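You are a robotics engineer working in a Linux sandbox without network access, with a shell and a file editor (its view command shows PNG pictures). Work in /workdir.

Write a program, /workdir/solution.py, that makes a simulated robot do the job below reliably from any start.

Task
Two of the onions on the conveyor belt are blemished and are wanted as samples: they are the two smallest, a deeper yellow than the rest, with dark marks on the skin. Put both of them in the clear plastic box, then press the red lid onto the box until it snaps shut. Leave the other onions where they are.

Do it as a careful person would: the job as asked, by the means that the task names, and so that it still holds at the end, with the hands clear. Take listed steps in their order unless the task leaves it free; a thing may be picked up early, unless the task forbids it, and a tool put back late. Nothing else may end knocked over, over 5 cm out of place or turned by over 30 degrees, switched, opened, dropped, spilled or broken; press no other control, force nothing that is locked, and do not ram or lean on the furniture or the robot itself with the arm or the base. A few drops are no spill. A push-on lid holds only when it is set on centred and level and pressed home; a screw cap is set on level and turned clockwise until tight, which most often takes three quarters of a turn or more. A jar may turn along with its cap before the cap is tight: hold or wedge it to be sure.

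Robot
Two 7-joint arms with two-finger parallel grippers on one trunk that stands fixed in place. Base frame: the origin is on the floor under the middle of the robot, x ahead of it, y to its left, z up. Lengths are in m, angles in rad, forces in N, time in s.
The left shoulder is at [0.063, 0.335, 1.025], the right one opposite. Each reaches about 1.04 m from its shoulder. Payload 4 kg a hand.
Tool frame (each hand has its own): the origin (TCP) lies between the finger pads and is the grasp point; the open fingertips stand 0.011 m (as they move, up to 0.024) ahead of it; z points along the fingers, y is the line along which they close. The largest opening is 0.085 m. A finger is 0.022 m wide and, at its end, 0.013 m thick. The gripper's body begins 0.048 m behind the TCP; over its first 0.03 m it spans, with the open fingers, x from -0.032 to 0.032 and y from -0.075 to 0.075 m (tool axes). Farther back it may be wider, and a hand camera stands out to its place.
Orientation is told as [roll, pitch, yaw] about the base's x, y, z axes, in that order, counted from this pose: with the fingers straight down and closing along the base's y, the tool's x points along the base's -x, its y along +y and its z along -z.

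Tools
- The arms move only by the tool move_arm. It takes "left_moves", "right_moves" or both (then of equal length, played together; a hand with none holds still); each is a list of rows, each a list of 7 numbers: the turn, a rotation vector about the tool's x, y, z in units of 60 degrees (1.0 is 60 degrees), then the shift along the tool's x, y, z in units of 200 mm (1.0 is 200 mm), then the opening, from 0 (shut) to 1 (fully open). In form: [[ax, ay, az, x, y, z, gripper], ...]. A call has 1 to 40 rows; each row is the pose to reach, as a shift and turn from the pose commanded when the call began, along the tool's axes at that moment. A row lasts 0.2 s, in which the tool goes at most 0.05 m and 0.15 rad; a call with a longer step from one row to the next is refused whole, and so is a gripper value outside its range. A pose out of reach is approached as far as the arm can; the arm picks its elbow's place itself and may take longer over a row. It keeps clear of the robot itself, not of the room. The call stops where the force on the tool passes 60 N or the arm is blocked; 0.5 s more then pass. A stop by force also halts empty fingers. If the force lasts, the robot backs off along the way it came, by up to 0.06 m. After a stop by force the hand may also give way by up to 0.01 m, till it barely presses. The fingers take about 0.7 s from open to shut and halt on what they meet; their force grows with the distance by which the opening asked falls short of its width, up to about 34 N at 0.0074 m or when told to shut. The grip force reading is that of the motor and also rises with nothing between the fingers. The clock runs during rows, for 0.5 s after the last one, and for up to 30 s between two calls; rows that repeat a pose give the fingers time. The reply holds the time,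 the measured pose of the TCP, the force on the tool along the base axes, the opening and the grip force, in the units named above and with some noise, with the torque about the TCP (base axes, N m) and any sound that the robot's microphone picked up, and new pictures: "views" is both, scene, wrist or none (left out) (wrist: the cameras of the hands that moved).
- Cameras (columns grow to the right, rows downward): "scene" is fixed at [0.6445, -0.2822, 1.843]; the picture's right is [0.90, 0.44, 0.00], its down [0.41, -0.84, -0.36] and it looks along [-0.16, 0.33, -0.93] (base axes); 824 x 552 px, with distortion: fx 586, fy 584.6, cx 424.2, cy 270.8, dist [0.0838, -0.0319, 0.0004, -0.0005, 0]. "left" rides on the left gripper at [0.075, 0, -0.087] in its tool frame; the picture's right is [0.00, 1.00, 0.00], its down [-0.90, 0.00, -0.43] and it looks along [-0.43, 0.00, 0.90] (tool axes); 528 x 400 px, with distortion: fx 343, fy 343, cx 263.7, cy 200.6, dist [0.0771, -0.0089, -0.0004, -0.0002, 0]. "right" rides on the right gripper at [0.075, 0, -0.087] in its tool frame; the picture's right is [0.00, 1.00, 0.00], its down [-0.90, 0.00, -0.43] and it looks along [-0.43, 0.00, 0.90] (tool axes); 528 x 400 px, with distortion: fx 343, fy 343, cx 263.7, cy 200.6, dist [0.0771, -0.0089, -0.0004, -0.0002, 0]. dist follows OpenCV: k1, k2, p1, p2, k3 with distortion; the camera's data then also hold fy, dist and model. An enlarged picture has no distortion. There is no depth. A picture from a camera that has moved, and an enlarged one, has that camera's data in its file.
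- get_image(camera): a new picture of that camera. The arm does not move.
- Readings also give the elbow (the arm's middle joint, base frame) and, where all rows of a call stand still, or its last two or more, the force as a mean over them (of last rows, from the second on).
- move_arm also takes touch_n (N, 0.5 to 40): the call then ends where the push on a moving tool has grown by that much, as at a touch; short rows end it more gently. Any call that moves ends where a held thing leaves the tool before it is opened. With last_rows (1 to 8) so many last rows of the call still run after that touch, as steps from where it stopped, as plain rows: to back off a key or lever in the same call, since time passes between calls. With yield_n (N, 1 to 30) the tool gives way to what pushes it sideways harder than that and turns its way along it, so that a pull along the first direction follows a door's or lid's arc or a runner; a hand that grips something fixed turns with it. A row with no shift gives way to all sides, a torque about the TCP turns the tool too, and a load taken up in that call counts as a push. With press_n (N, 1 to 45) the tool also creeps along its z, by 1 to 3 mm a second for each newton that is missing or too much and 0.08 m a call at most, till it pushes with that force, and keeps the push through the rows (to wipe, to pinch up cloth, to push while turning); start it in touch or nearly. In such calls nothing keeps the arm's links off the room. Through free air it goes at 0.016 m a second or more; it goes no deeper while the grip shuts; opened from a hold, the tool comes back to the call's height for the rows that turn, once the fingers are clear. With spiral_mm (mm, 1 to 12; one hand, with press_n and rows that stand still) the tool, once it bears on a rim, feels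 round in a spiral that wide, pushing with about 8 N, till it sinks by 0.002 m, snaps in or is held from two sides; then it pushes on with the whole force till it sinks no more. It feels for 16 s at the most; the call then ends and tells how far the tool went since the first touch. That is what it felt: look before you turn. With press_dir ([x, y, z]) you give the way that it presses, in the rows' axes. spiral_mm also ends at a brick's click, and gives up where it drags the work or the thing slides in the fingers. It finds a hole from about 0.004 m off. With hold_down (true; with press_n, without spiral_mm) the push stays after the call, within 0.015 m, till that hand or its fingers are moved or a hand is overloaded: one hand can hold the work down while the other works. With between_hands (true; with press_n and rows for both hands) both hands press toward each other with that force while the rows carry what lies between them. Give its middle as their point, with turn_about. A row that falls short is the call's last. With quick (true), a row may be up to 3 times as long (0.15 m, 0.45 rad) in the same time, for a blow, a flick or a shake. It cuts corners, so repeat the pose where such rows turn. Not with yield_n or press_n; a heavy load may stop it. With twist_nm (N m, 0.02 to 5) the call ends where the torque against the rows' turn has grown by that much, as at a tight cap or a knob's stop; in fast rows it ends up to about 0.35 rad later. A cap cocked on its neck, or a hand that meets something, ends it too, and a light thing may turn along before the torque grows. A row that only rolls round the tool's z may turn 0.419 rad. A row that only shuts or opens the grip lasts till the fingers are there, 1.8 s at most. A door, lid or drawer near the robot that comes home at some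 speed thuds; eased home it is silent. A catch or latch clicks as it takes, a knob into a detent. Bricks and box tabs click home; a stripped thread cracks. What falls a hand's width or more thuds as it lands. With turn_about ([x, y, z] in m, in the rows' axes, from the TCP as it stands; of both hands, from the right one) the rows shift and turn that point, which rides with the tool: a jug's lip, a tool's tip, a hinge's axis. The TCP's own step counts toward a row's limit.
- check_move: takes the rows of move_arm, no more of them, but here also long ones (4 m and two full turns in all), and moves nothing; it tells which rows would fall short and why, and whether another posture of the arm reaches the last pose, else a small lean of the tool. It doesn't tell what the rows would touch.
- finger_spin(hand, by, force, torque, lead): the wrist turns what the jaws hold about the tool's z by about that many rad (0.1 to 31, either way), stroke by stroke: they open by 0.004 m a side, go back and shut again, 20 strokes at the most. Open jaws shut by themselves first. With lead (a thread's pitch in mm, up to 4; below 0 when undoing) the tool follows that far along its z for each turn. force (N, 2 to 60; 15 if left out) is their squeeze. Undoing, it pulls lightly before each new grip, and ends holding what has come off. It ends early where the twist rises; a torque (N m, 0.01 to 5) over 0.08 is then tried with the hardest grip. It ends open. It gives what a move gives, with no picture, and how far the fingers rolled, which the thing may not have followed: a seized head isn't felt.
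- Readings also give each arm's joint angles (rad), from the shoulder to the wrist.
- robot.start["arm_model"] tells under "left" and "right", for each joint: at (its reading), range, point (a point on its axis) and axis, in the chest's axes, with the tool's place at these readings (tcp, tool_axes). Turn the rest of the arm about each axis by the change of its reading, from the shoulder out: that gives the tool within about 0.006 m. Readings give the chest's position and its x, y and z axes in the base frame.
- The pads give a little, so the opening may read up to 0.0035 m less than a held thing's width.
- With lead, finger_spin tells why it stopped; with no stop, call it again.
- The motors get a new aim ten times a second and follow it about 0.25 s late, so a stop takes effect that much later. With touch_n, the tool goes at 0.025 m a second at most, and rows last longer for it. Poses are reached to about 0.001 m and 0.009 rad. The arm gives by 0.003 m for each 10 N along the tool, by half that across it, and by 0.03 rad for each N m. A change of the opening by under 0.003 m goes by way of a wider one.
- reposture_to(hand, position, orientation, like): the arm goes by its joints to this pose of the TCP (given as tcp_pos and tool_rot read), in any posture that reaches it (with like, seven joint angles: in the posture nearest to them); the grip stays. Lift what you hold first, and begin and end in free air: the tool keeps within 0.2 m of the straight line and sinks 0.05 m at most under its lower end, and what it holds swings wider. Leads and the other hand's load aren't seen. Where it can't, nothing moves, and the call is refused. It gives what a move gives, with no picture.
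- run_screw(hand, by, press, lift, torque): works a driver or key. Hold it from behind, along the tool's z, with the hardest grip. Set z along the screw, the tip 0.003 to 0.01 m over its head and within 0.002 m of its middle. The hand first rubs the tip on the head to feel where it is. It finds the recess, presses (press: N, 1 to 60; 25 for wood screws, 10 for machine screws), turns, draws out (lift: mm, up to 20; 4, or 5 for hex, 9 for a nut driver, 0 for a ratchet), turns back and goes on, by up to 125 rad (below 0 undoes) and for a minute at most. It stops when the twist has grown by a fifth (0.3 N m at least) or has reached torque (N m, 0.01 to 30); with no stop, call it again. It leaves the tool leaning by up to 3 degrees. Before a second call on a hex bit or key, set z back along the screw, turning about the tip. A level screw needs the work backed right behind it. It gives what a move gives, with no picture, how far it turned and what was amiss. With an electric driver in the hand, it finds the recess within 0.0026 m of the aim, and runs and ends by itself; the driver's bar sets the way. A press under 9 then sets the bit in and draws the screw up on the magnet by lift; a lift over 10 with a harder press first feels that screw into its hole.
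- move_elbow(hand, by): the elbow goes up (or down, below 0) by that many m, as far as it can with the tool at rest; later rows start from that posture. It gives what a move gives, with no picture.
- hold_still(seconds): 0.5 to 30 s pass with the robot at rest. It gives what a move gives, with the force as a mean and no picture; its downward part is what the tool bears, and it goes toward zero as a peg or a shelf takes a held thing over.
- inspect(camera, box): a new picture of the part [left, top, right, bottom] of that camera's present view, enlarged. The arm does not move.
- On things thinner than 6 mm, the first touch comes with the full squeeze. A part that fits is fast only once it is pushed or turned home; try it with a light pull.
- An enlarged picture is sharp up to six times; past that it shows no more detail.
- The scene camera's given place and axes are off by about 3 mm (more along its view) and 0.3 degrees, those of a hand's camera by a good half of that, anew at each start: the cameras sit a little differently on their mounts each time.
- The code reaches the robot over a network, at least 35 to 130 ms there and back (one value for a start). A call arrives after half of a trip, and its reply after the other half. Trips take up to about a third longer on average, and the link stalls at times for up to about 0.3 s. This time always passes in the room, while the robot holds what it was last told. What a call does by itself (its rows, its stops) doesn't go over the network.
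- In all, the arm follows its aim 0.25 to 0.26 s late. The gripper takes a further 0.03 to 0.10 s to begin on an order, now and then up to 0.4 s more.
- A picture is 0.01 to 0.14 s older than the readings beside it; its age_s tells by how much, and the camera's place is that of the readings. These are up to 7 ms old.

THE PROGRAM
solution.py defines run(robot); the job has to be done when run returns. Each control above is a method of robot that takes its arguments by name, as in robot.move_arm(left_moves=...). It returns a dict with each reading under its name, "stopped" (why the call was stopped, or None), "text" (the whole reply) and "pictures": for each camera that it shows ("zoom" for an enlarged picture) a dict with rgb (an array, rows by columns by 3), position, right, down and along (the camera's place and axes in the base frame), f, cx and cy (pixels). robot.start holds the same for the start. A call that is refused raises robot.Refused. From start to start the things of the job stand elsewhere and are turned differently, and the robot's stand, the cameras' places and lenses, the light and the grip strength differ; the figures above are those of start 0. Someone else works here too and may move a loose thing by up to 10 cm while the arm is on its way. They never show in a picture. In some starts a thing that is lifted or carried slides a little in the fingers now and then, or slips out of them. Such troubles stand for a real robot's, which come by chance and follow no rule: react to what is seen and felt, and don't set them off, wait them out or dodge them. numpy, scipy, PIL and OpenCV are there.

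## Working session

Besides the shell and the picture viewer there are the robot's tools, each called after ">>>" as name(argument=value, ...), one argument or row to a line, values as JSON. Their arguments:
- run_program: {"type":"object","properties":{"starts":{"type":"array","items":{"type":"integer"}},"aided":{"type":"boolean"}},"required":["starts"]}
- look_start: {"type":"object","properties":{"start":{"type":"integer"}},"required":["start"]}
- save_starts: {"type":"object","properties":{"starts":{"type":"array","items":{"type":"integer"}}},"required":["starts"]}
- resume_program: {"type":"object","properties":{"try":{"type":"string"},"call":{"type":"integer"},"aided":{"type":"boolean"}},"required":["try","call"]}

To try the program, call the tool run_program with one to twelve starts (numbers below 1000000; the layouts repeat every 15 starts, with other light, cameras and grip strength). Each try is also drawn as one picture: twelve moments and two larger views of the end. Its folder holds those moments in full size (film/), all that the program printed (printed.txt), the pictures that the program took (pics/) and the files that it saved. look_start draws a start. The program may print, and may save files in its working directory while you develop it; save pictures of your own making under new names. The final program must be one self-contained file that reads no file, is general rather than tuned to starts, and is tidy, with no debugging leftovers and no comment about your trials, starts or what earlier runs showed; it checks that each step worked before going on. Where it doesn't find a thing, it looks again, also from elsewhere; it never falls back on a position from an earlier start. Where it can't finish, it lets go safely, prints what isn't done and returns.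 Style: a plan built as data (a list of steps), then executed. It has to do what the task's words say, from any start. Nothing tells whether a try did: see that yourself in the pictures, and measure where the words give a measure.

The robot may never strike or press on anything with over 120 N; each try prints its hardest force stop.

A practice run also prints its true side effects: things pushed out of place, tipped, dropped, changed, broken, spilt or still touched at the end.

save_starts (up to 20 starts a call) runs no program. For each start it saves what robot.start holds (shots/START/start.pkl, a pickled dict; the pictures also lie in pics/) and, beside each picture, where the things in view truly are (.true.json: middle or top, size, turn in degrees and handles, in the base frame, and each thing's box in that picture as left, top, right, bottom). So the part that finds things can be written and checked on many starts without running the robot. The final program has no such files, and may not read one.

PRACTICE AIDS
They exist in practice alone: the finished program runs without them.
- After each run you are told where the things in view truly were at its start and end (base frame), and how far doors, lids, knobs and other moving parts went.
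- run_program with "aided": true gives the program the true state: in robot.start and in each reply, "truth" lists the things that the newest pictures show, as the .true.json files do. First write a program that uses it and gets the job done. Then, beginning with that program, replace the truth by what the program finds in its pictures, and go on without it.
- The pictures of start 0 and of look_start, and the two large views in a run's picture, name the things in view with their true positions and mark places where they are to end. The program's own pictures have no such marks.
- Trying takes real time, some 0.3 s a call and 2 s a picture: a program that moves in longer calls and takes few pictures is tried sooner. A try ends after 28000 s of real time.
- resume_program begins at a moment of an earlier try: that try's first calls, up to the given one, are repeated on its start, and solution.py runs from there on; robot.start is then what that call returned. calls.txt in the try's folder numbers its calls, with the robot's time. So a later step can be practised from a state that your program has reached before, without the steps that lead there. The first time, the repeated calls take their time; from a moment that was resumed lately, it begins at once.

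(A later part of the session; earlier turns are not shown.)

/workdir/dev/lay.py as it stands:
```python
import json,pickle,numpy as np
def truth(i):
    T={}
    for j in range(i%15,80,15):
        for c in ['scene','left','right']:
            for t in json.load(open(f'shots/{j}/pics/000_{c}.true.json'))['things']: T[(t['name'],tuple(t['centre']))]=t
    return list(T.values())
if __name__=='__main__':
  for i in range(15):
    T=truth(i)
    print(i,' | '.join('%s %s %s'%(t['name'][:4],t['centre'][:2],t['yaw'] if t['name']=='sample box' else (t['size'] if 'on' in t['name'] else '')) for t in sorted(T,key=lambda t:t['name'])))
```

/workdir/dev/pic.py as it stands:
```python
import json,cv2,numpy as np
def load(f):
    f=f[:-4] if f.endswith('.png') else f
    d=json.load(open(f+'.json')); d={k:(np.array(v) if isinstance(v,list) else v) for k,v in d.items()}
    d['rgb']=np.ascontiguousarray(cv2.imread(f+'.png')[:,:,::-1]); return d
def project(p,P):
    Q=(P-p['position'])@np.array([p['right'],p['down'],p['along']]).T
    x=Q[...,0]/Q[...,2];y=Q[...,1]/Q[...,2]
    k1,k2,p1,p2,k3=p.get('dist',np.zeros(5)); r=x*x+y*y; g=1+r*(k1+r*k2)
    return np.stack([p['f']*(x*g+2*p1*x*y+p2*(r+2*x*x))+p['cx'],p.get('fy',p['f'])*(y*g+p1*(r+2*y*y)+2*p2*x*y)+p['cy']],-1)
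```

```bash
cd /workdir; cat src/e_job.py src/z_dbg.py
```

```text
# ---------------------------------------------------------------- the job

SAMPLES_WANTED = 2
PRESS_FORCES = (22, 34)
OTHER_VIEWPOINTS = np.array([(0, 0, 0), (0, 0, 0), (0, 0.04, 0.02), (0, -0.04, 0.02), (-0.03, 0, 0.03)])


def require(condition, problem):
    if not condition:
        raise Setback(problem)


def level_gap(a, b):
    return math.hypot(*(a.at - b.at)[:2])


def same_way(pose, like):
    return min(either_way(pose), key=lambda option: option.gap(like)[1])


@dataclass
class Load:
    """What a hand holds: where it was taken from, and the opening that lets it go."""
    arm: Arm
    taken_at: Pose
    width: float
    open_width: float

    @property
    def held(self):
        return self.arm.width > 0.6 * self.width


class Job:
    def __init__(self, robot):
        self.link = Link(robot)
        self.arms = [Arm(self.link, side) for side in ("left", "right")]
        self.scene = Scene()
        self.samples, self.unconfirmed = [], []
        self.boxed = self.presses = self.setbacks = 0
        self.load = None
        self.lid_is_set = self.lid_is_shut = False

    # ---- getting about

    def travel(self, arm, target):
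        """Go up, across above everything on the belt, and gently down again."""
        above = arm.raised(target, self.scene.carry_z)
        arm.move(arm.raised(arm.pose, self.scene.carry_z), above)
        if above.at[2] > target.at[2] + 0.001:
            require(not arm.feel(target, 4, 0.01), "something is in the hand's way")

    def park(self, arm):
        place = arm.shoulder + (0.24, 0.245 * arm.outward, 0.175)
        if np.linalg.norm(arm.pose.at - place) > 0.03:
            self.travel(arm, Pose(place, tool_axes(arm.heading(place) + math.pi)))
            arm.untwist()

    def use(self, arm, opening=FULL_OPENING):
        """Make room for one hand."""
        for other in self.arms:
            if other is not arm:
                self.park(other)
        arm.grip = opening
        return arm

    def nearest_arm(self, point):
        return min(self.arms, key=lambda arm: np.linalg.norm(point - arm.shoulder))

    def look_from(self, arm, point, standoff):
        """Take a picture with a hand's camera; after repeated setbacks, from a little elsewhere."""
        point = point + OTHER_VIEWPOINTS[self.setbacks % len(OTHER_VIEWPOINTS)]
        self.travel(self.use(arm), arm.raised(arm.aimed_at(point, standoff), self.scene.carry_z))
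        return arm.picture()

    def take_hold(self, arm, width, tolerance):
        open_width = arm.grip
        arm.set_grip(0.0)
        self.load = Load(arm, arm.pose, arm.width, open_width)
        dbg('HOLD', arm.side, arm.width, arm.reading('finger_force'))  #dbg
        require(abs(arm.width - width) < tolerance, f"the jaws shut to {arm.width:.3f} m instead of {width:.3f} m")

    def release(self, open_width):
        self.load.arm.set_grip(open_width)
        self.load = None

    def let_go(self):
        """Put back whatever is still held."""
        if self.load and self.load.held and self.load.width > 0.005:
            arm, place = self.load.arm, self.load.taken_at
            if np.linalg.norm(arm.pose.at - place.at) > 0.005:
                arm.move(arm.raised(arm.pose, self.scene.carry_z), arm.raised(place, self.scene.carry_z))
                arm.feel(place, 3)
            self.release(self.load.open_width)
        self.load = None

    def clear_hands(self):
        self.let_go()
        for arm in self.arms:
            self.park(arm)

    # ---- looking

    def views(self):
        """The scene camera's picture, then the hands' own from over each part of the belt."""
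        self.clear_hands()
        yield self.link.picture("scene")
        for arm, (x, y) in itertools.product(self.arms, ((0.64, 0.35), (0.86, 0.35), (0.86, 0.08), (0.64, 0.08))):
            yield self.look_from(arm, np.array([x, y * arm.outward, self.scene.belt_z]), 0.33)

    def survey(self):
        """Find the lid, the box and the samples that are still on the belt."""
        scene, lid, box, onions = self.scene, None, None, []
        for picture in self.views():
            lid = lid or find_lid(picture, WORK_AREA, scene.belt_z + LID_HEIGHT)
            if lid and self.covers_box(lid):
                scene.lid = lid
                self.look_at_lid(self.nearest_arm(lid.at))
                return
            box = box or find_box(picture, WORK_AREA, scene.belt_z + BOX_HEIGHT)
            if box:
                scene.set_box(box)
            scene.onions = onions = distinct(onions + find_onions(picture, WORK_AREA, scene.belt_z))
            if lid and box and self.single_out_samples() + max(self.boxed, len(scene.boxed)) >= SAMPLES_WANTED:
                break
        require(lid and box, "the box or the lid is not to be seen")
        scene.lid = lid
        self.look_into_box(self.nearest_arm(box.at))

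    def single_out_samples(self):
        """List the loose onions that look blemished, the likeliest first; returns how many are beyond doubt."""
        loose = self.scene.loose
        usual_yellow = np.median([onion.yellow for onion in loose]) if loose else 0.0
        score = {onion: sample_score(onion, usual_yellow) for onion in loose}
        doubts = {onion: sum(level_gap(onion, other) < 0.025 for other in self.unconfirmed) for onion in loose}
        self.samples = sorted((onion for onion in loose if score[onion] > 0.5),
                              key=lambda onion: (doubts[onion], -score[onion]))
        dbg('ranked', ' '.join('%.1f(%.2f,%.2f)' % (s, *o.at[:2]) for o, s in score.items() if s > -2), 'of', len(loose))  #dbg
        return sum(score[onion] > 1.5 and not doubts[onion] for onion in self.samples)

    def covers_box(self, lid):
        return (self.boxed >= SAMPLES_WANTED and lid.at[2] > self.scene.belt_z + 0.07
                and level_gap(lid, self.scene.box) < 0.14)

    def look_into_box(self, arm):
        """Measure the box closely, and with it the belt's height, and see which onions lie in it."""
        scene = self.scene
        picture = self.look_from(arm, scene.box.at, 0.18)
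        box = find_box(picture, area_round(scene.box.at, 0.25), scene.box.at[2])
        require(box and level_gap(box, scene.box) < 0.04, "the box is not where it was")
        loose = scene.loose
        scene.set_box(box)
        seen = find_onions(picture, area_round(box.at, 0.14), scene.belt_z + BOX_FLOOR)
        scene.onions = loose + [onion for onion in seen if scene.in_box(onion)]
        self.boxed = max(self.boxed, len(scene.boxed))
        dbg_pose('box', box, 'sample box'); dbg_onions(scene.boxed)  #dbg

    def look_at_lid(self, arm):
        scene = self.scene
        picture = self.look_from(arm, scene.lid.at, 0.18)
        lid = find_lid(picture, area_round(scene.lid.at, 0.3), scene.lid.at[2])
        require(lid and level_gap(lid, scene.lid) < 0.04, "the lid is not where it was")
        scene.lid = lid
        seated = lid_over_box(scene.box, 0, 0)
        level = abs(lid.at[2] - seated.at[2]) < 0.008 and lid.tilt < RAD(4)
        centred = level_gap(lid, seated) < 0.012 and same_way(lid, seated).gap(seated)[1] < RAD(5)
        self.lid_is_set = level and (self.link.heard_snap or centred and self.presses < len(PRESS_FORCES))
        dbg_pose('lid', lid, 'lid')  #dbg

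    def find_again(self, picture, onion, tolerance):
        """Confirm a sample from close by, and bring its place and those of its neighbours up to date."""
        scene = self.scene
        seen = find_onions(picture, area_round(onion.at, 0.16), scene.belt_z)
        match = min(seen, key=lambda other: level_gap(other, onion), default=None)
        dbg_onions(seen)  #dbg
        if not match or level_gap(match, onion) > tolerance or sample_score(match, match.yellow) < -1.5:
            self.unconfirmed.append(onion)
            raise Setback("the blemished onion is not where it was")
        for sighting in seen:
            known = min(scene.onions, key=lambda other: level_gap(other, sighting))
            if level_gap(known, sighting) < 0.03:
                known.at = sighting.at
            else:
                scene.onions.append(sighting)

    def box_beside_load(self, picture):
        """Measure the box from over it with a thing in the hand; returns how far it was off."""
        known = self.scene.box
        box = follow_box(picture, known)
        require(box, "the box is not where it was")
        self.scene.box = box
        dbg_pose('box beside load', box, 'sample box'); dbg_held(self.load.arm)  #dbg
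        return level_gap(box, known) + 0.1 * self.scene.box.gap(known)[1]

    # ---- the samples

    def put_sample_in_box(self):
        require(self.samples, "no blemished onion is to be seen")
        onion, count = self.samples[0], self.boxed
        releases = {arm: choose_release(arm, self.scene, SAMPLE_RADIUS) for arm in self.arms}
        arm = min(self.arms, key=lambda arm: choose_grasp(arm, self.scene, onion).cost + releases[arm].cost)
        require(releases[arm].pose, "the box is out of reach")
        self.pick_onion(arm, onion)
        self.place_onion(arm, releases[arm].pose)
        self.look_into_box(arm)
        require(self.boxed > count, "the onion is not in the box")

    def pick_onion(self, arm, onion):
        self.find_again(self.look_from(arm, onion.at, 0.15), onion, 0.025)
        grasp = choose_grasp(arm, self.scene, onion)
        require(grasp.pose, "the onion is out of reach")
        dbg('grasp', arm.side, 'cost %.2f lean %.0f' % (grasp.cost, math.degrees(grasp.pose.tilt)))  #dbg
        self.travel(arm, grasp.pose.shifted(UP * ONION_HOVER))
        self.find_again(arm.picture(), onion, 0.01)
        target = Pose(onion.at, grasp.pose.axes)
        self.scene.tried_holds.append(target)
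        arm.settle(target.shifted(UP * 0.055))
        arm.feel(target, 3, 0.008)
        require(arm.pose.gap(target)[0] < 0.012, "the fingers met something on the way to the onion")
        self.take_hold(arm, 2 * SAMPLE_RADIUS, 0.012)
        self.samples.remove(onion)
        self.scene.onions.remove(onion)

    def place_onion(self, arm, target):
        in_box = self.scene.box.inverse() * target
        for _ in range(3):
            view = onion_showing_box(self.scene.box, (self.scene.box * in_box).axes, self.scene.carry_z)
            self.travel(arm, arm.raised(view, self.scene.carry_z))
            picture = arm.picture()
            picture.hide(arm.pose.to_base(ball_points(0.04)))
            if self.box_beside_load(picture) < 0.012:
                break
        else:
            raise Setback("the box does not keep its place")
        target = self.scene.box * in_box
        require(arm.reaches(target), "the box has moved out of reach")
        arm.settle(arm.raised(target, self.scene.carry_z - 0.01))
        arm.feel(target, 3, 0.008)
        dbg('release short by %.4f, width %.4f' % (arm.pose.gap(target)[0], arm.width))  #dbg
        require(self.load.held, "the onion slipped out")
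        require(arm.pose.gap(target)[0] < 0.025, "the hand met something on the way into the box")
        self.release(arm.width + RELEASE_GAP + 0.002)
        arm.move(arm.raised(arm.pose, self.scene.carry_z), row_shift=0.015)

    # ---- the lid

    def set_lid_on_box(self):
        self.look_at_lid(self.choose_lid_hold().arm)
        hold = self.choose_lid_hold()
        self.scene.box = hold.box
        self.pick_lid(hold)
        self.hook_lid(hold.arm, self.line_up_lid(hold.arm, hold.pinch))
        self.look_at_lid(hold.arm)
        require(self.lid_is_set, "the lid does not lie centred and level on the box")

    def choose_lid_hold(self):
        hold = choose_pinch(self.arms, self.scene)
        require(hold.cost < math.inf, "no hand reaches both the lid and the box")
        dbg('pinch', hold.arm.side, 'cost %.2f lean %.0f' % (hold.cost, math.degrees(hold.pinch.tilt)))  #dbg
        return hold

    def pick_lid(self, hold):
        scene, arm = self.scene, self.use(hold.arm, PINCH_OPENING)
        self.travel(arm, (hold.lid * hold.pinch).shifted(UP * PINCH_HOVER))
        fit = fit_contour(lid_contour, [arm.picture()], hold.lid, LEVEL_NEAR_HEIGHT)
        dbg_pose('lid close %.2f %.2f' % (fit.agreement, fit.in_view), fit.pose, 'lid')  #dbg
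        require(fit.agreement > 0.7, "the lid is not where it was")
        target = fit.pose * hold.pinch
        scene.tried_holds.append(target)
        arm.move(target.shifted(UP * 0.015))
        arm.settle(target.shifted(UP * 0.015))
        touched = arm.feel(target.shifted(UP * -0.009), 2, 0.0015)
        dbg('pinch touch', touched, 'dz %.4f' % (arm.pose.at[2] - target.at[2]))  #dbg
        require(touched and arm.pose.gap(target)[0] < 0.008, "the fingers did not find the lid's rim")
        felt_belt_z = (arm.pose * hold.pinch.inverse()).at[2] + PINCH_GIVE - LID_HEIGHT
        self.take_hold(arm, LID_RIM_WIDTH - 0.002, 0.004)
        if fit.pose.tilt < RAD(1.5) and abs(felt_belt_z - scene.belt_z) < 0.008:
            scene.belt_z, scene.belt_was_felt = felt_belt_z, True
            scene.set_box(scene.box)
            dbg('felt belt %.4f' % felt_belt_z)  #dbg
        arm.move(arm.pose.shifted(UP * PINCH_HOVER), row_shift=0.01)

    def line_up_lid(self, arm, pinch):
        """See the lid and the box's near end in one picture; returns the tool's pose in the lid's frame."""
        for _ in range(3):
            arm.move(arm.raised(arm.pose, self.scene.carry_z))
            arm.move(lid_showing_box(self.scene.box) * pinch, row_shift=0.03)
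            picture = arm.picture()
            fit = fit_contour(lid_contour, [picture], arm.pose * pinch.inverse(), IN_THE_JAWS,
                              (0.012, 0.007, 0.004, 0.0025, 0.002))
            dbg_pose('lid held %.2f %.2f' % (fit.agreement, fit.in_view), fit.pose, 'lid')  #dbg
            dbg_gap('  in jaws', (arm.pose * pinch.inverse()), fit.pose)  #dbg
            require(self.load.held and fit.agreement > 0.6, "the lid has slipped in the fingers")
            if self.box_beside_load(picture) < 0.012:
                self.link.heard_snap, self.presses = False, 0
                return fit.pose.inverse() * arm.pose
        raise Setback("the box does not keep its place")

    def hook_lid(self, arm, pinch):
        """Hook the held end over the rim, which lines box and lid up, and swing the far end down."""
        box = self.scene.box
        arm.move(lid_over_box(box, 0.012, HOOK_TILT, 0.03) * pinch, row_shift=0.02)
        arm.settle(lid_over_box(box, 0.012, HOOK_TILT, 0.012) * pinch)
        expected = lid_over_box(box, 0.012, HOOK_TILT) * pinch
        touched = arm.feel(expected.shifted(UP * -0.008), 1.5, 0.0015)
        lift = arm.pose.at[2] - expected.at[2]
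        dbg('hook touch', touched, 'lift %.4f' % lift)  #dbg
        require(touched and self.load.held and lift < 0.008, "the lid's end did not go over the rim")
        arm.move(*[lid_over_box(box, overhang, HOOK_TILT * share, lift) * pinch
                   for overhang, share in ((0.0, 1), (-0.001, 0.75), (-0.002, 0.5), (-0.003, 0.25), (-0.004, 0))],
                 row_shift=0.002)
        dbg_force(arm)  #dbg
        self.release(PINCH_OPENING)
        arm.move(arm.pose.shifted(UP * PINCH_HOVER), row_shift=0.01)
        self.scene.lid = lid_over_box(box, -0.003, 0)

    def press_lid_shut(self):
        lid = self.scene.lid
        middle = lid.at - UP * LID_RECESS
        arm = self.use(self.nearest_arm(middle), 0.0)
        heading = arm.heading(middle)
        leans = [tool_axes(heading + math.pi, lean_toward(heading, RAD(lean))) for lean in range(0, 60, 4)]
        poses = [Pose(middle - fingertip(0) * axes[:, 2], axes) for axes in leans]
        target = next((pose for pose in poses if arm.reaches(pose.shifted(UP * 0.03))), None)
        require(target, "the box is out of reach")
        self.travel(arm, target.shifted(UP * 0.025))
        fit = fit_contour(lid_contour, [arm.picture()], lid, LEVEL_NEAR_HEIGHT)
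        dbg('press check %.2f' % fit.agreement)  #dbg
        require(fit.agreement > 0.55, "the lid is not where it was")
        require(arm.feel(target.shifted(UP * -0.01), 2, 0.002), "the fingers did not find the lid")
        dbg('press touch z %.4f' % arm.pose.at[2])  #dbg
        force = PRESS_FORCES[min(self.presses, len(PRESS_FORCES) - 1)]
        arm.play([arm.pose] * 8, press_n=force, press_dir=(-UP @ arm.pose.axes).tolist())
        self.presses += 1
        dbg_force(arm)  #dbg
        arm.play(arm.path([arm.pose.shifted(UP * 0.07)], 0.015))
        self.look_at_lid(arm)
        self.lid_is_shut = self.lid_is_set and self.link.heard_snap
        require(self.lid_is_shut, "the lid did not snap shut")


@dataclass
class Step:
    goal: str
    action: Callable
    is_done: Callable
    tries: int


PLAN = [
    Step("the first blemished onion is in the box", Job.put_sample_in_box, lambda job: job.boxed >= 1, 8),
    Step("the second blemished onion is in the box", Job.put_sample_in_box, lambda job: job.boxed >= 2, 8),
    Step("the lid lies centred and level on the box", Job.set_lid_on_box, lambda job: job.lid_is_set, 10),
    Step("the lid has snapped shut", Job.press_lid_shut, lambda job: job.lid_is_shut, 5),
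]


def attempt(action, job):
    try:
        action(job)
    except Setback as setback:
        print(f"Setback: {setback}.")
        job.setbacks += 1
        dbg('SETBACK', setback)  #dbg
        return False
    return True


def run(robot):
    job = Job(robot)
    tries_left = {step.goal: step.tries for step in PLAN}
    up_to_date = False
    while up_to_date or any(attempt(Job.survey, job) for _ in range(3)):
        step = next((step for step in PLAN if not step.is_done(job)), None)
        if step is None or tries_left[step.goal] == 0:
            break
        tries_left[step.goal] -= 1
        dbg('STEP', step.goal)  #dbg
        up_to_date = attempt(step.action, job)
        if up_to_date:
            job.setbacks = 0
    any(attempt(Job.clear_hands, job) for _ in range(3))
    undone = [step.goal for step in PLAN if not step.is_done(job)]
    print("Not achieved: " + "; ".join(undone) + "." if undone else "Both samples are in the box and the lid is shut.")


DBG = {'t': 0.0, 'truth': [], 'n': 0}


def dbg(*a):
    with open('log.txt', 'a') as f:
        print('[%3d %5.1f]' % (DBG['n'], DBG['t']), *a, file=f)


def dbg_reply(control, arguments, reply):
    DBG['t'] = reply.get('time_s', DBG['t'])
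    DBG['n'] += 1
    if control == 'get_image':
        import pickle
        keep = {k: v for k, v in reply.items() if k != 'pictures'}
        keep['camera'] = arguments['camera']
        keep['picture'] = {k: v for k, v in reply['pictures'][arguments['camera']].items() if k != 'rgb'}
        keep['png'] = cv2.imencode('.png', np.asarray(reply['pictures'][arguments['camera']]['rgb']))[1]
        with open('p%03d.pkl' % DBG['n'], 'wb') as f:
            pickle.dump(keep, f)
    if reply.get('truth'):
        DBG['truth'] = reply['truth']
    for line in reply['text'].splitlines():
        if control == 'get_image' or line.startswith(('left_', 'right_', 'chest', 'time', 'left joints', 'right joints')):
            continue
        if 'changed by as much as was asked' not in line:
            dbg('  >', line[:200])


def dbg_pose(tag, pose, name):
    s = '%s at %s yaw %.1f tilt %.1f' % (tag, np.round(pose.at, 4), math.degrees(pose.yaw), math.degrees(pose.tilt))
    for t in DBG['truth']:
        if t['name'] == name:
            c = np.array(t['centre'])
            e = pose.to_base((0, 0, -0.049 if name != 'lid' else -0.0085)) - c
            s += ' | err %s yaw %.1f true tilt %s' % (np.round(e * 1000, 1), (math.degrees(pose.yaw) - t['yaw'] + 90) % 180 - 90, t['tilt'])
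    dbg(s)


def dbg_gap(tag, a, b):
    d = a.inverse() * b
    dbg(tag, np.round(d.at * 1000, 1), np.round(np.degrees(Rotation.from_matrix(d.axes).as_rotvec()), 1))


def dbg_onions(onions):
    out = []
    for o in onions:
        s = '(%.3f,%.3f) d%.1f y%.2f m%.2f e%.2f' % (*o.at[:2], o.radius * 2000, o.yellow, o.marks, o.clear_edge)
        for t in DBG['truth']:
            e = o.at - t['centre']
            if 'onion' in t['name'] and np.linalg.norm(e) < 0.04:
                s += ' %s%s' % ('*' if 'blem' in t['name'] else '', np.round(e * 1000).astype(int))
        out.append(s)
    dbg('  onions', ' ; '.join(out))


def dbg_force(arm):
    dbg('  at', arm.reading('tcp_pos'), 'F', arm.reading('ft_force'), 'T', arm.reading('torque'), 'w', arm.reading('opening'))


def dbg_held(arm):
    for t in DBG['truth']:
        e = arm.pose.to_local(np.array(t['centre']))
        if 'onion' in t['name'] and np.linalg.norm(e) < 0.04:
            dbg('  onion in tool', np.round(e * 1000, 1))
```

```bash
cd /workdir; cat runs/026_start41/log.txt | cut -c1-220 | head -150; ls runs/026_start41 | head -80
```

```text
[  2   8.9] joints left [0.271, 0.164, 1.319, 1.299, -0.162, 1.803, 0.213]
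[  3  12.8] untwisted left [-0.62, 0.086, 0.201, 1.279, -0.021, 1.78, 0.019]
[  5  21.1] joints right [-0.192, 0.11, 0.73, 1.265, -0.072, 1.798, 0.105]
[  6  23.6] untwisted right [-0.695, 0.103, 0.133, 1.251, -0.01, 1.792, 0.026]
[  7  23.6]   find_lid 1.00 1.00
[  7  23.6]   find_box 0.90 1.00
[  7  23.6] ranked 5.4(0.94,0.02) 3.6(0.82,0.17) of 8
[  9  31.9] joints left [-0.086, 0.401, -0.267, 1.15, 0.124, 1.312, -0.072]
[  9  31.9]   find_box 0.95 1.00
[  9  31.9] box at [0.6587 0.2826 0.9496] yaw 68.6 tilt 0.0
[  9  31.9]   onions 
[  9  31.9] STEP the first blemished onion is in the box
[ 11  40.7] joints left [0.286, 1.047, -0.241, 0.464, 0.248, 0.993, -0.065]
[ 11  40.7]   onions (0.949,0.019) d64.9 y0.31 m0.07 e0.97
[ 11  40.7] grasp left cost 2.47 lean 65
[ 14  49.7] joints left [0.616, 1.297, 0.41, 0.49, 0.67, 0.634, -1.264]
[ 14  49.7]   onions 
[ 14  49.7] SETBACK the blemished onion is not where it was
[ 16  56.5] joints left [-0.382, 0.084, 0.469, 1.29, -0.04, 1.777, 0.047]
[ 17  56.5]   find_lid 1.00 1.00
[ 17  56.5]   find_box 0.90 1.00
[ 17  56.5] ranked 5.5(0.94,0.02) 3.6(0.82,0.17) of 8
[ 19  64.7] joints left [0.042, 0.288, 0.12, 1.131, -0.038, 1.431, 0.03]
[ 19  64.7] ranked 5.5(0.94,0.02) 3.6(0.82,0.17) of 8
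[ 21  67.2] joints left [0.003, 0.667, 0.113, 0.613, -0.093, 1.426, 0.038]
[ 21  67.2] ranked 5.5(0.94,0.02) 4.4(0.82,0.17) of 8
[ 23  69.8] joints left [0.314, 0.648, 0.04, 0.719, -0.031, 1.276, 0.019]
[ 23  69.8] ranked 5.5(0.94,0.02) 3.6(0.82,0.17) of 8
[ 25  72.2] joints left [0.407, 0.405, -0.002, 0.949, -0.005, 1.485, 0.007]
[ 25  72.2] ranked 5.5(0.94,0.02) 3.6(0.82,0.17) of 8
[ 26  76.3] joints left [-0.314, 0.091, 0.539, 1.281, -0.045, 1.777, 0.045]
[ 28  79.5] joints right [-0.178, 0.29, -0.204, 1.145, 0.066, 1.415, -0.04]
[ 28  79.5] ranked 5.5(0.94,0.02) 3.6(0.82,0.17) of 8
[ 30  81.8] joints right [-0.082, 0.674, -0.166, 0.613, 0.122, 1.424, -0.03]
[ 30  81.8] ranked 5.5(0.94,0.02) 3.9(0.82,0.17) of 8
[ 32  84.5] joints right [0.22, 0.681, -0.239, 0.642, 0.188, 1.326, -0.065]
[ 32  84.5] ranked 5.5(0.94,0.02) 3.9(0.82,0.17) of 8
[ 34  87.0] joints right [0.239, 0.419, -0.29, 0.983, 0.138, 1.452, -0.061]
[ 34  87.0] ranked 5.5(0.94,0.02) 3.9(0.82,0.17) of 8
[ 35  91.1] joints right [-0.555, 0.099, 0.291, 1.237, -0.026, 1.81, 0.042]
[ 37  94.4] joints left [0.157, 0.389, 0.134, 1.148, -0.07, 1.312, 0.049]
[ 37  94.4]   find_box 0.96 1.00
[ 37  94.4] box at [0.6586 0.2821 0.9488] yaw 68.5 tilt 0.0
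[ 37  94.4]   onions 
[ 37  94.4] STEP the first blemished onion is in the box
[ 39 103.0] joints left [0.243, 0.846, 0.122, 0.677, -0.112, 1.255, 0.054]
[ 39 103.0]   onions (0.823,0.168) d64.4 y0.15 m0.01 e0.92 ; (0.829,0.287) d67.3 y0.08 m0.00 e0.75 ; (0.952,0.242) d60.0 y0.15 m0.00 e0.58 ; (0.915,0.135) d71.7 y0.17 m0.00 e0.57
[ 39 103.0] grasp left cost 0.24 lean 20
[ 42 109.4] joints left [0.314, 1.056, 0.236, 0.499, -0.082, 1.271, -0.36]
[ 42 109.4]   onions (0.824,0.168) d64.3 y0.21 m0.00 e0.97 ; (0.916,0.135) d73.6 y0.16 m0.00 e0.58 ; (0.828,0.293) d76.6 y0.14 m0.00 e0.50
[ 45 115.0] HOLD left 0.0649 34.8
[ 47 117.8] joints left [0.41, 0.682, 0.243, 1.068, 0.199, 1.356, 0.113]
[ 47 117.8]   follow_box 0.99 0.53
[ 47 117.8] box beside load at [0.659  0.2816 0.9487] yaw 68.5 tilt 0.0
[ 50 125.5] release short by 0.0008, width 0.0649
[ 54 131.5] joints left [0.201, 0.398, 0.202, 1.145, -0.096, 1.312, 0.065]
[ 54 131.5]   find_box 0.94 1.00
[ 54 131.5] box at [0.6588 0.2823 0.9494] yaw 68.5 tilt 0.0
[ 54 131.5]   onions (0.670,0.308) d64.4 y0.15 m0.03 e1.00
[ 54 131.5] STEP the second blemished onion is in the box
[ 56 141.6] joints left [0.356, 1.033, 0.112, 0.466, -0.129, 0.997, 0.049]
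[ 56 141.6]   onions (0.949,0.019) d64.9 y0.31 m0.07 e0.97
[ 56 141.6] grasp left cost 2.47 lean 65
[ 59 151.0] joints left [0.689, 1.332, 0.799, 0.499, 0.168, 0.595, -1.089]
[ 59 151.0]   onions 
[ 59 151.0] SETBACK the blemished onion is not where it was
[ 61 157.8] joints left [-0.023, 0.115, 0.901, 1.271, -0.091, 1.799, 0.103]
[ 62 160.7] untwisted left [-0.679, 0.099, 0.115, 1.25, -0.005, 1.794, -0.005]
[ 63 160.7]   find_lid 1.00 1.00
[ 63 160.7]   find_box 0.90 1.00
[ 63 160.7] ranked 5.4(0.94,0.02) of 7
[ 65 169.1] joints left [-0.182, 0.286, -0.208, 1.138, 0.07, 1.422, -0.037]
[ 65 169.1] ranked 5.4(0.94,0.02) of 7
[ 67 171.4] joints left [-0.072, 0.695, -0.164, 0.571, 0.127, 1.447, -0.049]
[ 67 171.4] ranked 5.4(0.94,0.02) of 7
[ 69 174.0] joints left [0.208, 0.648, -0.255, 0.724, 0.192, 1.276, -0.07]
[ 69 174.0] ranked 5.4(0.94,0.02) of 7
[ 71 176.2] joints left [0.246, 0.435, -0.291, 0.941, 0.15, 1.484, -0.079]
[ 71 176.2] ranked 5.4(0.94,0.02) of 7
[ 72 180.4] joints left [-0.553, 0.094, 0.272, 1.258, -0.03, 1.798, 0.028]
[ 74 183.5] joints right [-0.079, 0.291, -0.054, 1.134, 0.014, 1.422, 0.0]
[ 74 183.5] ranked 5.4(0.94,0.02) of 7
[ 76 185.9] joints right [-0.037, 0.665, -0.033, 0.618, 0.026, 1.417, -0.003]
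[ 76 185.9] ranked 5.4(0.94,0.02) of 7
[ 78 188.4] joints right [0.26, 0.642, -0.099, 0.712, 0.068, 1.286, -0.021]
[ 78 188.4] ranked 5.4(0.94,0.02) of 7
[ 80 190.8] joints right [0.323, 0.429, -0.14, 0.934, 0.065, 1.482, -0.017]
[ 80 190.8] ranked 5.4(0.94,0.02) of 7
[ 81 194.9] joints right [-0.429, 0.086, 0.421, 1.285, -0.037, 1.777, 0.045]
[ 83 198.2] joints left [-0.024, 0.4, -0.173, 1.148, 0.087, 1.3, -0.052]
[ 83 198.2]   find_box 0.95 1.00
[ 83 198.2] box at [0.6586 0.2824 0.9492] yaw 68.5 tilt 0.0
[ 83 198.2]   onions (0.670,0.308) d64.4 y0.15 m0.03 e1.00
[ 83 198.2] STEP the second blemished onion is in the box
[ 85 210.1] joints left [0.293, 1.028, -0.175, 0.501, 0.176, 0.976, -0.042]
[ 85 210.1]   onions (0.949,0.019) d65.1 y0.31 m0.07 e0.97
[ 85 210.1] grasp left cost 2.47 lean 65
[ 88 218.3] joints left [0.637, 1.309, 0.527, 0.475, 0.515, 0.63, -1.208]
[ 88 218.3]   onions 
[ 88 218.3] SETBACK the blemished onion is not where it was
[ 90 225.1] joints left [-0.283, 0.096, 0.59, 1.274, -0.054, 1.785, 0.058]
[ 91 225.1]   find_lid 1.00 1.00
[ 91 225.1]   find_box 0.90 1.00
[ 91 225.1] ranked 5.4(0.94,0.02) of 7
[ 93 232.6] joints left [0.073, 0.304, 0.276, 1.061, -0.101, 1.497, 0.068]
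[ 93 232.6] ranked 5.4(0.94,0.02) of 7
[ 95 234.9] joints left [-0.009, 0.707, 0.29, 0.466, -0.236, 1.545, 0.066]
[ 95 234.9] ranked 5.4(0.94,0.02) of 7
[ 97 237.6] joints left [0.33, 0.63, 0.213, 0.679, -0.159, 1.333, 0.066]
[ 97 237.6] ranked 5.4(0.94,0.02) of 7
[ 99 239.8] joints left [0.438, 0.379, 0.178, 0.946, -0.087, 1.529, 0.061]
[ 99 239.8] ranked 5.4(0.94,0.02) of 7
[100 243.6] joints left [-0.211, 0.087, 0.665, 1.286, -0.059, 1.785, 0.068]
[101 246.0] untwisted left [-0.606, 0.084, 0.209, 1.274, -0.021, 1.782, 0.017]
[103 249.0] joints right [0.051, 0.29, 0.04, 1.059, -0.019, 1.496, 0.019]
[103 249.0] ranked 5.4(0.94,0.02) of 7
[105 251.3] joints right [0.03, 0.714, 0.052, 0.443, -0.052, 1.552, 0.03]
[105 251.3] ranked 5.4(0.94,0.02) of 7
[107 253.9] joints right [0.349, 0.735, 0.007, 0.468, -0.002, 1.431, 0.009]
[107 253.9] ranked 5.4(0.94,0.02) of 7
[109 256.5] joints right [0.443, 0.468, -0.037, 0.815, 0.012, 1.553, -0.002]
[109 256.5] ranked 5.4(0.94,0.02) of 7
[110 260.9] joints right [-0.354, 0.105, 0.531, 1.253, -0.049, 1.799, 0.08]
[112 264.2] joints left [-0.117, 0.401, -0.236, 1.082, 0.113, 1.372, -0.077]
[112 264.2]   find_box 0.97 0.98
[112 264.2] box at [0.6589 0.2822 0.9489] yaw 68.6 tilt 0.0
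[112 264.2]   onions (0.670,0.308) d64.5 y0.16 m0.04 e1.00
[112 264.2] STEP the second blemished onion is in the box
[114 273.9] joints left [0.237, 0.981, -0.229, 0.536, 0.227, 0.995, -0.065]
[114 273.9]   onions (0.949,0.019) d65.5 y0.29 m0.08 e0.95 ; (0.915,0.135) d72.6 y0.16 m0.00 e0.80
[114 273.9] grasp left cost 2.47 lean 65
[117 281.4] joints left [0.632, 1.299, 0.482, 0.489, 0.571, 0.628, -1.218]
[117 281.4]   onions 
[117 281.4] SETBACK the blemished onion is not where it was
[119 288.1] joints left [-0.354, 0.089, 0.515, 1.281, -0.051, 1.784, 0.056]
[120 288.1]   find_lid 1.00 1.00
[120 288.1]   find_box 0.90 1.00
[120 288.1] ranked 5.4(0.94,0.02) of 7
[122 294.8] joints left [0.105, 0.297, 0.131, 1.073, -0.052, 1.482, 0.051]
[122 294.8] ranked 5.4(0.94,0.02) of 7
[124 296.9] joints left [0.065, 0.698, 0.133, 0.478, -0.101, 1.536, 0.031]
[124 296.9] ranked 5.4(0.94,0.02) of 7
[126 299.7] joints left [0.363, 0.723, 0.07, 0.504, -0.063, 1.405, 0.017]
[126 299.7] ranked 5.4(0.94,0.02) of 7
[128 302.3] joints left [0.478, 0.501, 0.038, 0.738, -0.019, 1.611, 0.019]
[128 302.3] ranked 5.4(0.94,0.02) of 7
[129 306.6] joints left [-0.29, 0.091, 0.592, 1.288, -0.052, 1.78, 0.072]
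[131 309.4] joints right [0.035, 0.307, 0.211, 1.044, -0.079, 1.508, 0.051]
[131 309.4] ranked 5.4(0.94,0.02) of 7
[133 311.8] joints right [-0.031, 0.703, 0.192, 0.476, -0.157, 1.527, 0.056]
calls.txt
film
film.png
log.txt
p007.pkl
p009.pkl
p011.pkl
p014.pkl
p017.pkl
p019.pkl
p021.pkl
p023.pkl
p025.pkl
p028.pkl
p030.pkl
p032.pkl
p034.pkl
p037.pkl
p039.pkl
p042.pkl
p047.pkl
p054.pkl
p056.pkl
p059.pkl
p063.pkl
p065.pkl
p067.pkl
p069.pkl
p071.pkl
p074.pkl
p076.pkl
p078.pkl
p080.pkl
p083.pkl
p085.pkl
p088.pkl
p091.pkl
p093.pkl
p095.pkl
p097.pkl
p099.pkl
p103.pkl
p105.pkl
p107.pkl
p109.pkl
p112.pkl
p114.pkl
p117.pkl
p120.pkl
p122.pkl
p124.pkl
p126.pkl
p128.pkl
p131.pkl
p133.pkl
p135.pkl
p137.pkl
p141.pkl
p143.pkl
p146.pkl
p151.pkl
p158.pkl
p160.pkl
p163.pkl
p172.pkl
p181.pkl
p184.pkl
p189.pkl
pics
printed.txt
solution.py
```

```bash
cd /workdir; cat dev/pk.py dev/env.py; tail -n +151 runs/026_start41/log.txt | cut -c1-200 | head -40; python3 dev/pk.py /tmp/a.png 3 400 runs/026_start41/p011.pkl runs/026_start41/p014.pkl runs/026_start41/p059.pkl runs/026_start41/p117.pkl runs/026_start41/p143.pkl runs/026_start41/p146.pkl
```

```text
import pickle,cv2,numpy as np,sys
def loadp(f):
    k=pickle.load(open(f,'rb')); p=dict(k['picture']); p['rgb']=cv2.imdecode(k['png'],1); k['pic']=p; return k
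if __name__=='__main__':
    out,cols,H=sys.argv[1],int(sys.argv[2]),int(sys.argv[3]); ims=[]
    for f in sys.argv[4:]:
        im=np.ascontiguousarray(loadp(f)['pic']['rgb'][:,:,::-1]); s=H/im.shape[0]
        im=cv2.resize(im,None,fx=s,fy=s,interpolation=cv2.INTER_AREA if s<1 else cv2.INTER_CUBIC)
        cv2.putText(im,f[5:-4],(4,16),0,0.5,(0,255,0),1); ims.append(im)
    W=max(i.shape[1] for i in ims);H=max(i.shape[0] for i in ims)
    ims=[cv2.copyMakeBorder(i,0,H-i.shape[0],0,W-i.shape[1],0) for i in ims]
    while len(ims)%cols: ims.append(ims[0]*0)
    cv2.imwrite(out,np.vstack([np.hstack(ims[i:i+cols]) for i in range(0,len(ims),cols)]))
import sys,pickle,json,time,glob
sys.path.insert(0,'dev')
from lay import truth
from pk import loadp
from pic import load
VERB=[0]
def dbg(*a):
    if VERB[0]: print(*a)
exec(''.join(open(f'src/{n}.py').read() for n in('a_head','b_vision','c_arm','d_plan')))
def runpic(f):
    k=loadp(f); d=f.rsplit('/',1)[0]
    k['P']=Picture(k['pic'],white_balance(load(d+'/pics/000_'+k['camera']))); return k
def save(f,ims): cv2.imwrite(f,np.hstack([cv2.resize(np.clip(i,0,255).astype(np.uint8)[:,:,::-1],None,fx=400/i.shape[0],fy=400/i.shape[0]) for i in ims]))
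[133 311.8] ranked 5.4(0.94,0.02) of 7
[135 314.5] joints right [0.312, 0.625, 0.166, 0.675, -0.133, 1.342, 0.063]
[135 314.5] ranked 5.4(0.94,0.02) of 7
[137 316.8] joints right [0.412, 0.386, 0.136, 0.941, -0.068, 1.524, 0.049]
[137 316.8] ranked 5.4(0.94,0.02) of 7
[138 320.7] joints right [-0.265, 0.112, 0.634, 1.265, -0.072, 1.789, 0.087]
[139 322.8] untwisted right [-0.637, 0.106, 0.19, 1.255, -0.023, 1.785, 0.03]
[141 326.3] joints left [0.258, 0.408, 0.199, 1.056, -0.106, 1.389, 0.068]
[141 326.3]   find_box 0.95 1.00
[141 326.3] box at [0.6584 0.2821 0.9487] yaw 68.5 tilt 0.0
[141 326.3]   onions (0.669,0.308) d64.3 y0.15 m0.03 e1.00
[141 326.3] STEP the second blemished onion is in the box
[143 337.8] joints left [0.405, 0.965, 0.12, 0.618, -0.133, 0.846, 0.058]
[143 337.8]   onions (0.949,0.019) d64.6 y0.31 m0.06 e0.92
[143 337.8] grasp left cost 2.25 lean 60
[146 346.9] joints left [0.621, 1.335, 0.698, 0.358, 0.115, 0.73, -0.963]
[146 346.9]   onions (0.946,0.017) d67.5 y0.31 m0.10 e0.45
[149 353.3] HOLD left 0.0675 35.2
[151 358.4] joints left [-0.262, 1.121, -0.545, 0.349, -0.063, 2.04, -0.168]
[151 358.4]   follow_box 0.88 0.28
[151 358.4]   follow_box wide 0.88 0.28
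[151 358.4] box beside load at [0.6589 0.2821 0.9487] yaw 68.7 tilt 0.0
[154 365.4] release short by 0.0024, width 0.0675
[158 371.1] joints left [-0.187, 0.469, -0.614, 1.047, 0.321, 1.407, -0.192]
[158 371.1]   find_box 0.95 1.00
[158 371.1] box at [0.6584 0.2821 0.9486] yaw 68.5 tilt 0.0
[158 371.1]   onions (0.642,0.235) d64.5 y0.23 m0.00 e1.00 ; (0.669,0.308) d64.2 y0.17 m0.03 e1.00
[158 371.1] STEP the lid lies centred and level on the box
[158 371.1] pinch left cost 1.51 lean 0
[160 376.3] joints left [0.4, 0.859, -0.592, 0.602, 0.492, 1.457, -0.161]
[160 376.3]   find_lid 1.00 1.00
[160 376.3] lid at [ 0.6908 -0.064   0.8785] yaw -179.8 tilt 0.5
[160 376.3] pinch left cost 1.50 lean 0
[163 385.3] joints left [0.457, 1.063, -0.712, 0.63, 0.6, 1.576, 0.709]
[163 385.3] lid close 1.00 0.35 at [ 0.69   -0.0623  0.8763] yaw 0.2 tilt 0.5
[167 391.7] pinch touch True dz -0.0019
[168 393.2] HOLD left 0.0121 34.8
[168 393.2] felt belt 0.8492
[172 399.4] joints left [0.086, 0.723, -0.45, 1.014, 0.508, 1.484, -0.115]
[172 399.4] lid held 1.00 0.21 at [0.6724 0.3209 1.0084] yaw 69.0 tilt 12.4
```

View /tmp/a.png

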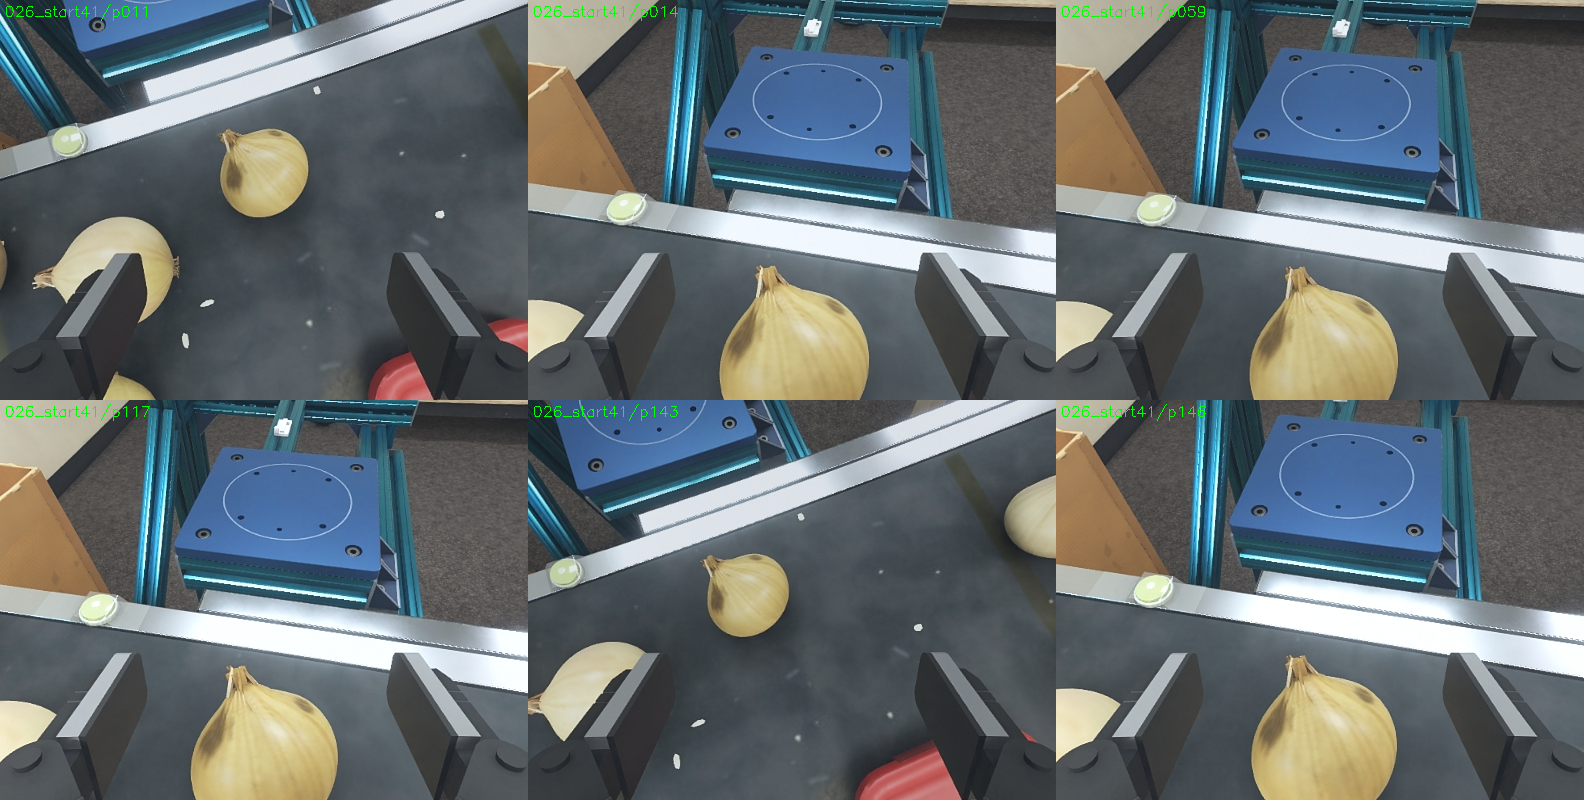

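```bash
cd /workdir; grep -v joints runs/026_start42/log.txt | cut -c1-220 | sed -n '/STEP the lid lies/,$p' | head -70; echo; grep -v joints runs/026_start35/log.txt | cut -c1-220 | sed -n '/STEP the lid lies/,$p' | head -40; ls runs/026_start42/*.pkl
```

```text
[ 43 117.3] STEP the lid lies centred and level on the box
[ 43 117.3] pinch right cost 1.50 lean 0
[ 46 128.1]   find_lid 1.00 0.95
[ 46 128.1] lid at [ 0.5904 -0.1992  0.8812] yaw 179.9 tilt 0.2
[ 46 128.1] pinch right cost 1.50 lean 0
[ 49 137.7] lid close 1.00 0.42 at [ 0.5894 -0.2015  0.8783] yaw 0.0 tilt 0.2
[ 53 144.3] pinch touch True dz -0.0033
[ 54 145.9] HOLD right 0.0121 24.9
[ 54 145.9] felt belt 0.8500
[ 57 152.5]   > stopped in row 13 (right hand): the held thing left the tool; the commanded pose is now the measured one
[ 57 152.5] SETBACK the right arm stopped in row 13 (right hand): the held thing left the tool; the commanded pose is now the measured one
[ 58 153.2]   > stopped in row 1 (right hand): the held thing left the tool; the commanded pose is now the measured one
[ 58 153.2] SETBACK the right arm stopped in row 1 (right hand): the held thing left the tool; the commanded pose is now the measured one
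[ 60 157.4]   find_lid 1.00 1.00
[ 62 161.8]   find_lid 1.00 1.00
[ 62 161.8] lid at [0.5525 0.0902 0.9578] yaw 77.3 tilt 4.7
[ 62 161.8] STEP the lid lies centred and level on the box
[ 62 161.8] pinch left cost 1.53 lean 0
[ 64 164.9]   find_lid 1.00 1.00
[ 64 164.9] lid at [0.5526 0.0904 0.9575] yaw 77.2 tilt 4.7
[ 64 164.9] pinch left cost 1.53 lean 0
[ 67 170.0] lid close 1.00 0.37 at [0.5516 0.0908 0.9566] yaw -102.7 tilt 4.7
[ 71 177.3] pinch touch False dz -0.0077
[ 71 177.3] SETBACK the fingers did not find the lid's rim
[ 73 181.2]   find_lid 1.00 1.00
[ 75 186.3]   find_lid 1.00 0.94
[ 75 186.3] lid at [0.552  0.0911 0.9574] yaw 77.2 tilt 5.3
[ 75 186.3] STEP the lid lies centred and level on the box
[ 75 186.3] pinch right cost 1.38 lean 0
[ 78 197.2]   find_lid 1.00 0.92
[ 78 197.2] lid at [0.5524 0.0928 0.962 ] yaw 77.1 tilt 5.5
[ 78 197.2] pinch left cost 1.38 lean 0
[ 81 208.2] lid close 0.93 0.35 at [0.5517 0.092  0.9603] yaw 77.2 tilt 5.5
[ 85 215.3] pinch touch True dz -0.0049
[ 86 216.9] HOLD left 0.0118 25.1
[ 90 220.6] lid held 1.00 0.21 at [0.5482 0.0757 1.0085] yaw 77.0 tilt 12.0
[ 90 220.6]   in jaws [0.1 0.1 0. ] [-0.  -0.   0.1]
[ 90 220.6]   follow_box 0.94 0.23
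[ 90 220.6] box beside load at [0.5399 0.0372 0.948 ] yaw 77.0 tilt 0.0
[ 94 226.4] hook touch True lift 0.0017
[ 95 230.0]   at [0.5192, -0.0553, 0.9797] F [-0.6, -3.2, 0.7] T [-0.14, 0.06, 0.09] w 0.0118
[ 99 235.3]   find_lid 1.00 0.92
[ 99 235.3] lid at [0.5412 0.0389 0.9555] yaw 76.9 tilt 0.5
[ 99 235.3] STEP the lid has snapped shut
[102 239.3] press check 1.00
[103 243.0] press touch z 0.9760
[104 245.3]   > heard: snap
[104 245.3]   at [0.5419, 0.04, 0.9745] F [-3.5, 2.5, 20.9] T [0.15, 0.2, -0.03] w 0.0002
[107 249.5]   find_lid 1.00 1.00
[107 249.5] lid at [0.5413 0.0388 0.9538] yaw 77.0 tilt 0.3

[ 46 133.6] STEP the lid lies centred and level on the box
[ 46 133.6] pinch right cost 1.76 lean 0
[ 49 143.3]   find_lid 1.00 0.96
[ 49 143.3] lid at [ 0.6418 -0.2227  0.875 ] yaw 179.7 tilt 0.1
[ 49 143.3] pinch right cost 1.76 lean 0
[ 52 153.7] lid close 1.00 0.37 at [ 0.6391 -0.2227  0.8735] yaw -0.1 tilt 0.1
[ 55 158.9] pinch touch True dz 0.0011
[ 56 160.6] HOLD right 0.0118 27.5
[ 56 160.6] felt belt 0.8501
[ 59 167.1]   > stopped in row 13 (right hand): the held thing left the tool; the commanded pose is now the measured one
[ 59 167.1] SETBACK the right arm stopped in row 13 (right hand): the held thing left the tool; the commanded pose is now the measured one
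[ 61 171.7]   find_lid 0.99 1.00
[ 63 176.5]   find_lid 1.00 0.99
[ 63 176.5] lid at [0.631  0.1094 0.965 ] yaw 71.1 tilt 7.3
[ 63 176.5] STEP the lid lies centred and level on the box
[ 63 176.5] pinch left cost 1.42 lean 0
[ 65 179.0]   find_lid 1.00 0.98
[ 65 179.0] lid at [0.6308 0.1095 0.9651] yaw 71.1 tilt 7.2
[ 65 179.0] pinch left cost 1.42 lean 0
[ 67 183.0] lid close 1.00 0.36 at [0.6306 0.1094 0.9646] yaw -108.9 tilt 7.2
[ 71 189.8] pinch touch True dz -0.0017
[ 72 191.5] HOLD left 0.0121 27.5
[ 76 196.1] lid held 1.00 0.20 at [0.6152 0.0856 1.0106] yaw -88.3 tilt 12.1
[ 76 196.1]   in jaws [ 2.1  0.6 -0. ] [-0.  -0.1 -0.2]
[ 76 196.1]   follow_box 0.94 0.24
[ 76 196.1] box beside load at [0.6132 0.1265 0.9481] yaw -88.2 tilt 0.0
[ 80 202.5] hook touch True lift 0.0037
[ 81 206.2]   at [0.6086, 0.2238, 0.9819] F [0.1, 2.0, 0.1] T [0.14, 0.06, -0.05] w 0.0121
[ 85 211.8]   find_lid 1.00 1.00
[ 85 211.8] lid at [0.6125 0.1257 0.956 ] yaw 92.2 tilt 0.1
[ 85 211.8] STEP the lid has snapped shut
[ 88 216.4] press check 1.00
[ 89 220.4] press touch z 0.9760
[ 90 222.8]   > heard: snap
[ 90 222.8]   at [0.6117, 0.1239, 0.9742] F [-2.4, 1.9, 22.6] T [0.09, 0.18, -0.02] w 0.0001
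[ 93 227.1]   find_lid 1.00 1.00
[ 93 227.1] lid at [0.6128 0.1254 0.955 ] yaw 92.3 tilt 0.3
runs/026_start42/p003.pkl
runs/026_start42/p006.pkl
runs/026_start42/p009.pkl
runs/026_start42/p012.pkl
runs/026_start42/p017.pkl
runs/026_start42/p024.pkl
runs/026_start42/p027.pkl
runs/026_start42/p030.pkl
runs/026_start42/p036.pkl
runs/026_start42/p043.pkl
runs/026_start42/p046.pkl
runs/026_start42/p049.pkl
runs/026_start42/p060.pkl
runs/026_start42/p062.pkl
runs/026_start42/p064.pkl
runs/026_start42/p067.pkl
runs/026_start42/p073.pkl
runs/026_start42/p075.pkl
runs/026_start42/p078.pkl
runs/026_start42/p081.pkl
runs/026_start42/p090.pkl
runs/026_start42/p099.pkl
runs/026_start42/p102.pkl
runs/026_start42/p107.pkl
```

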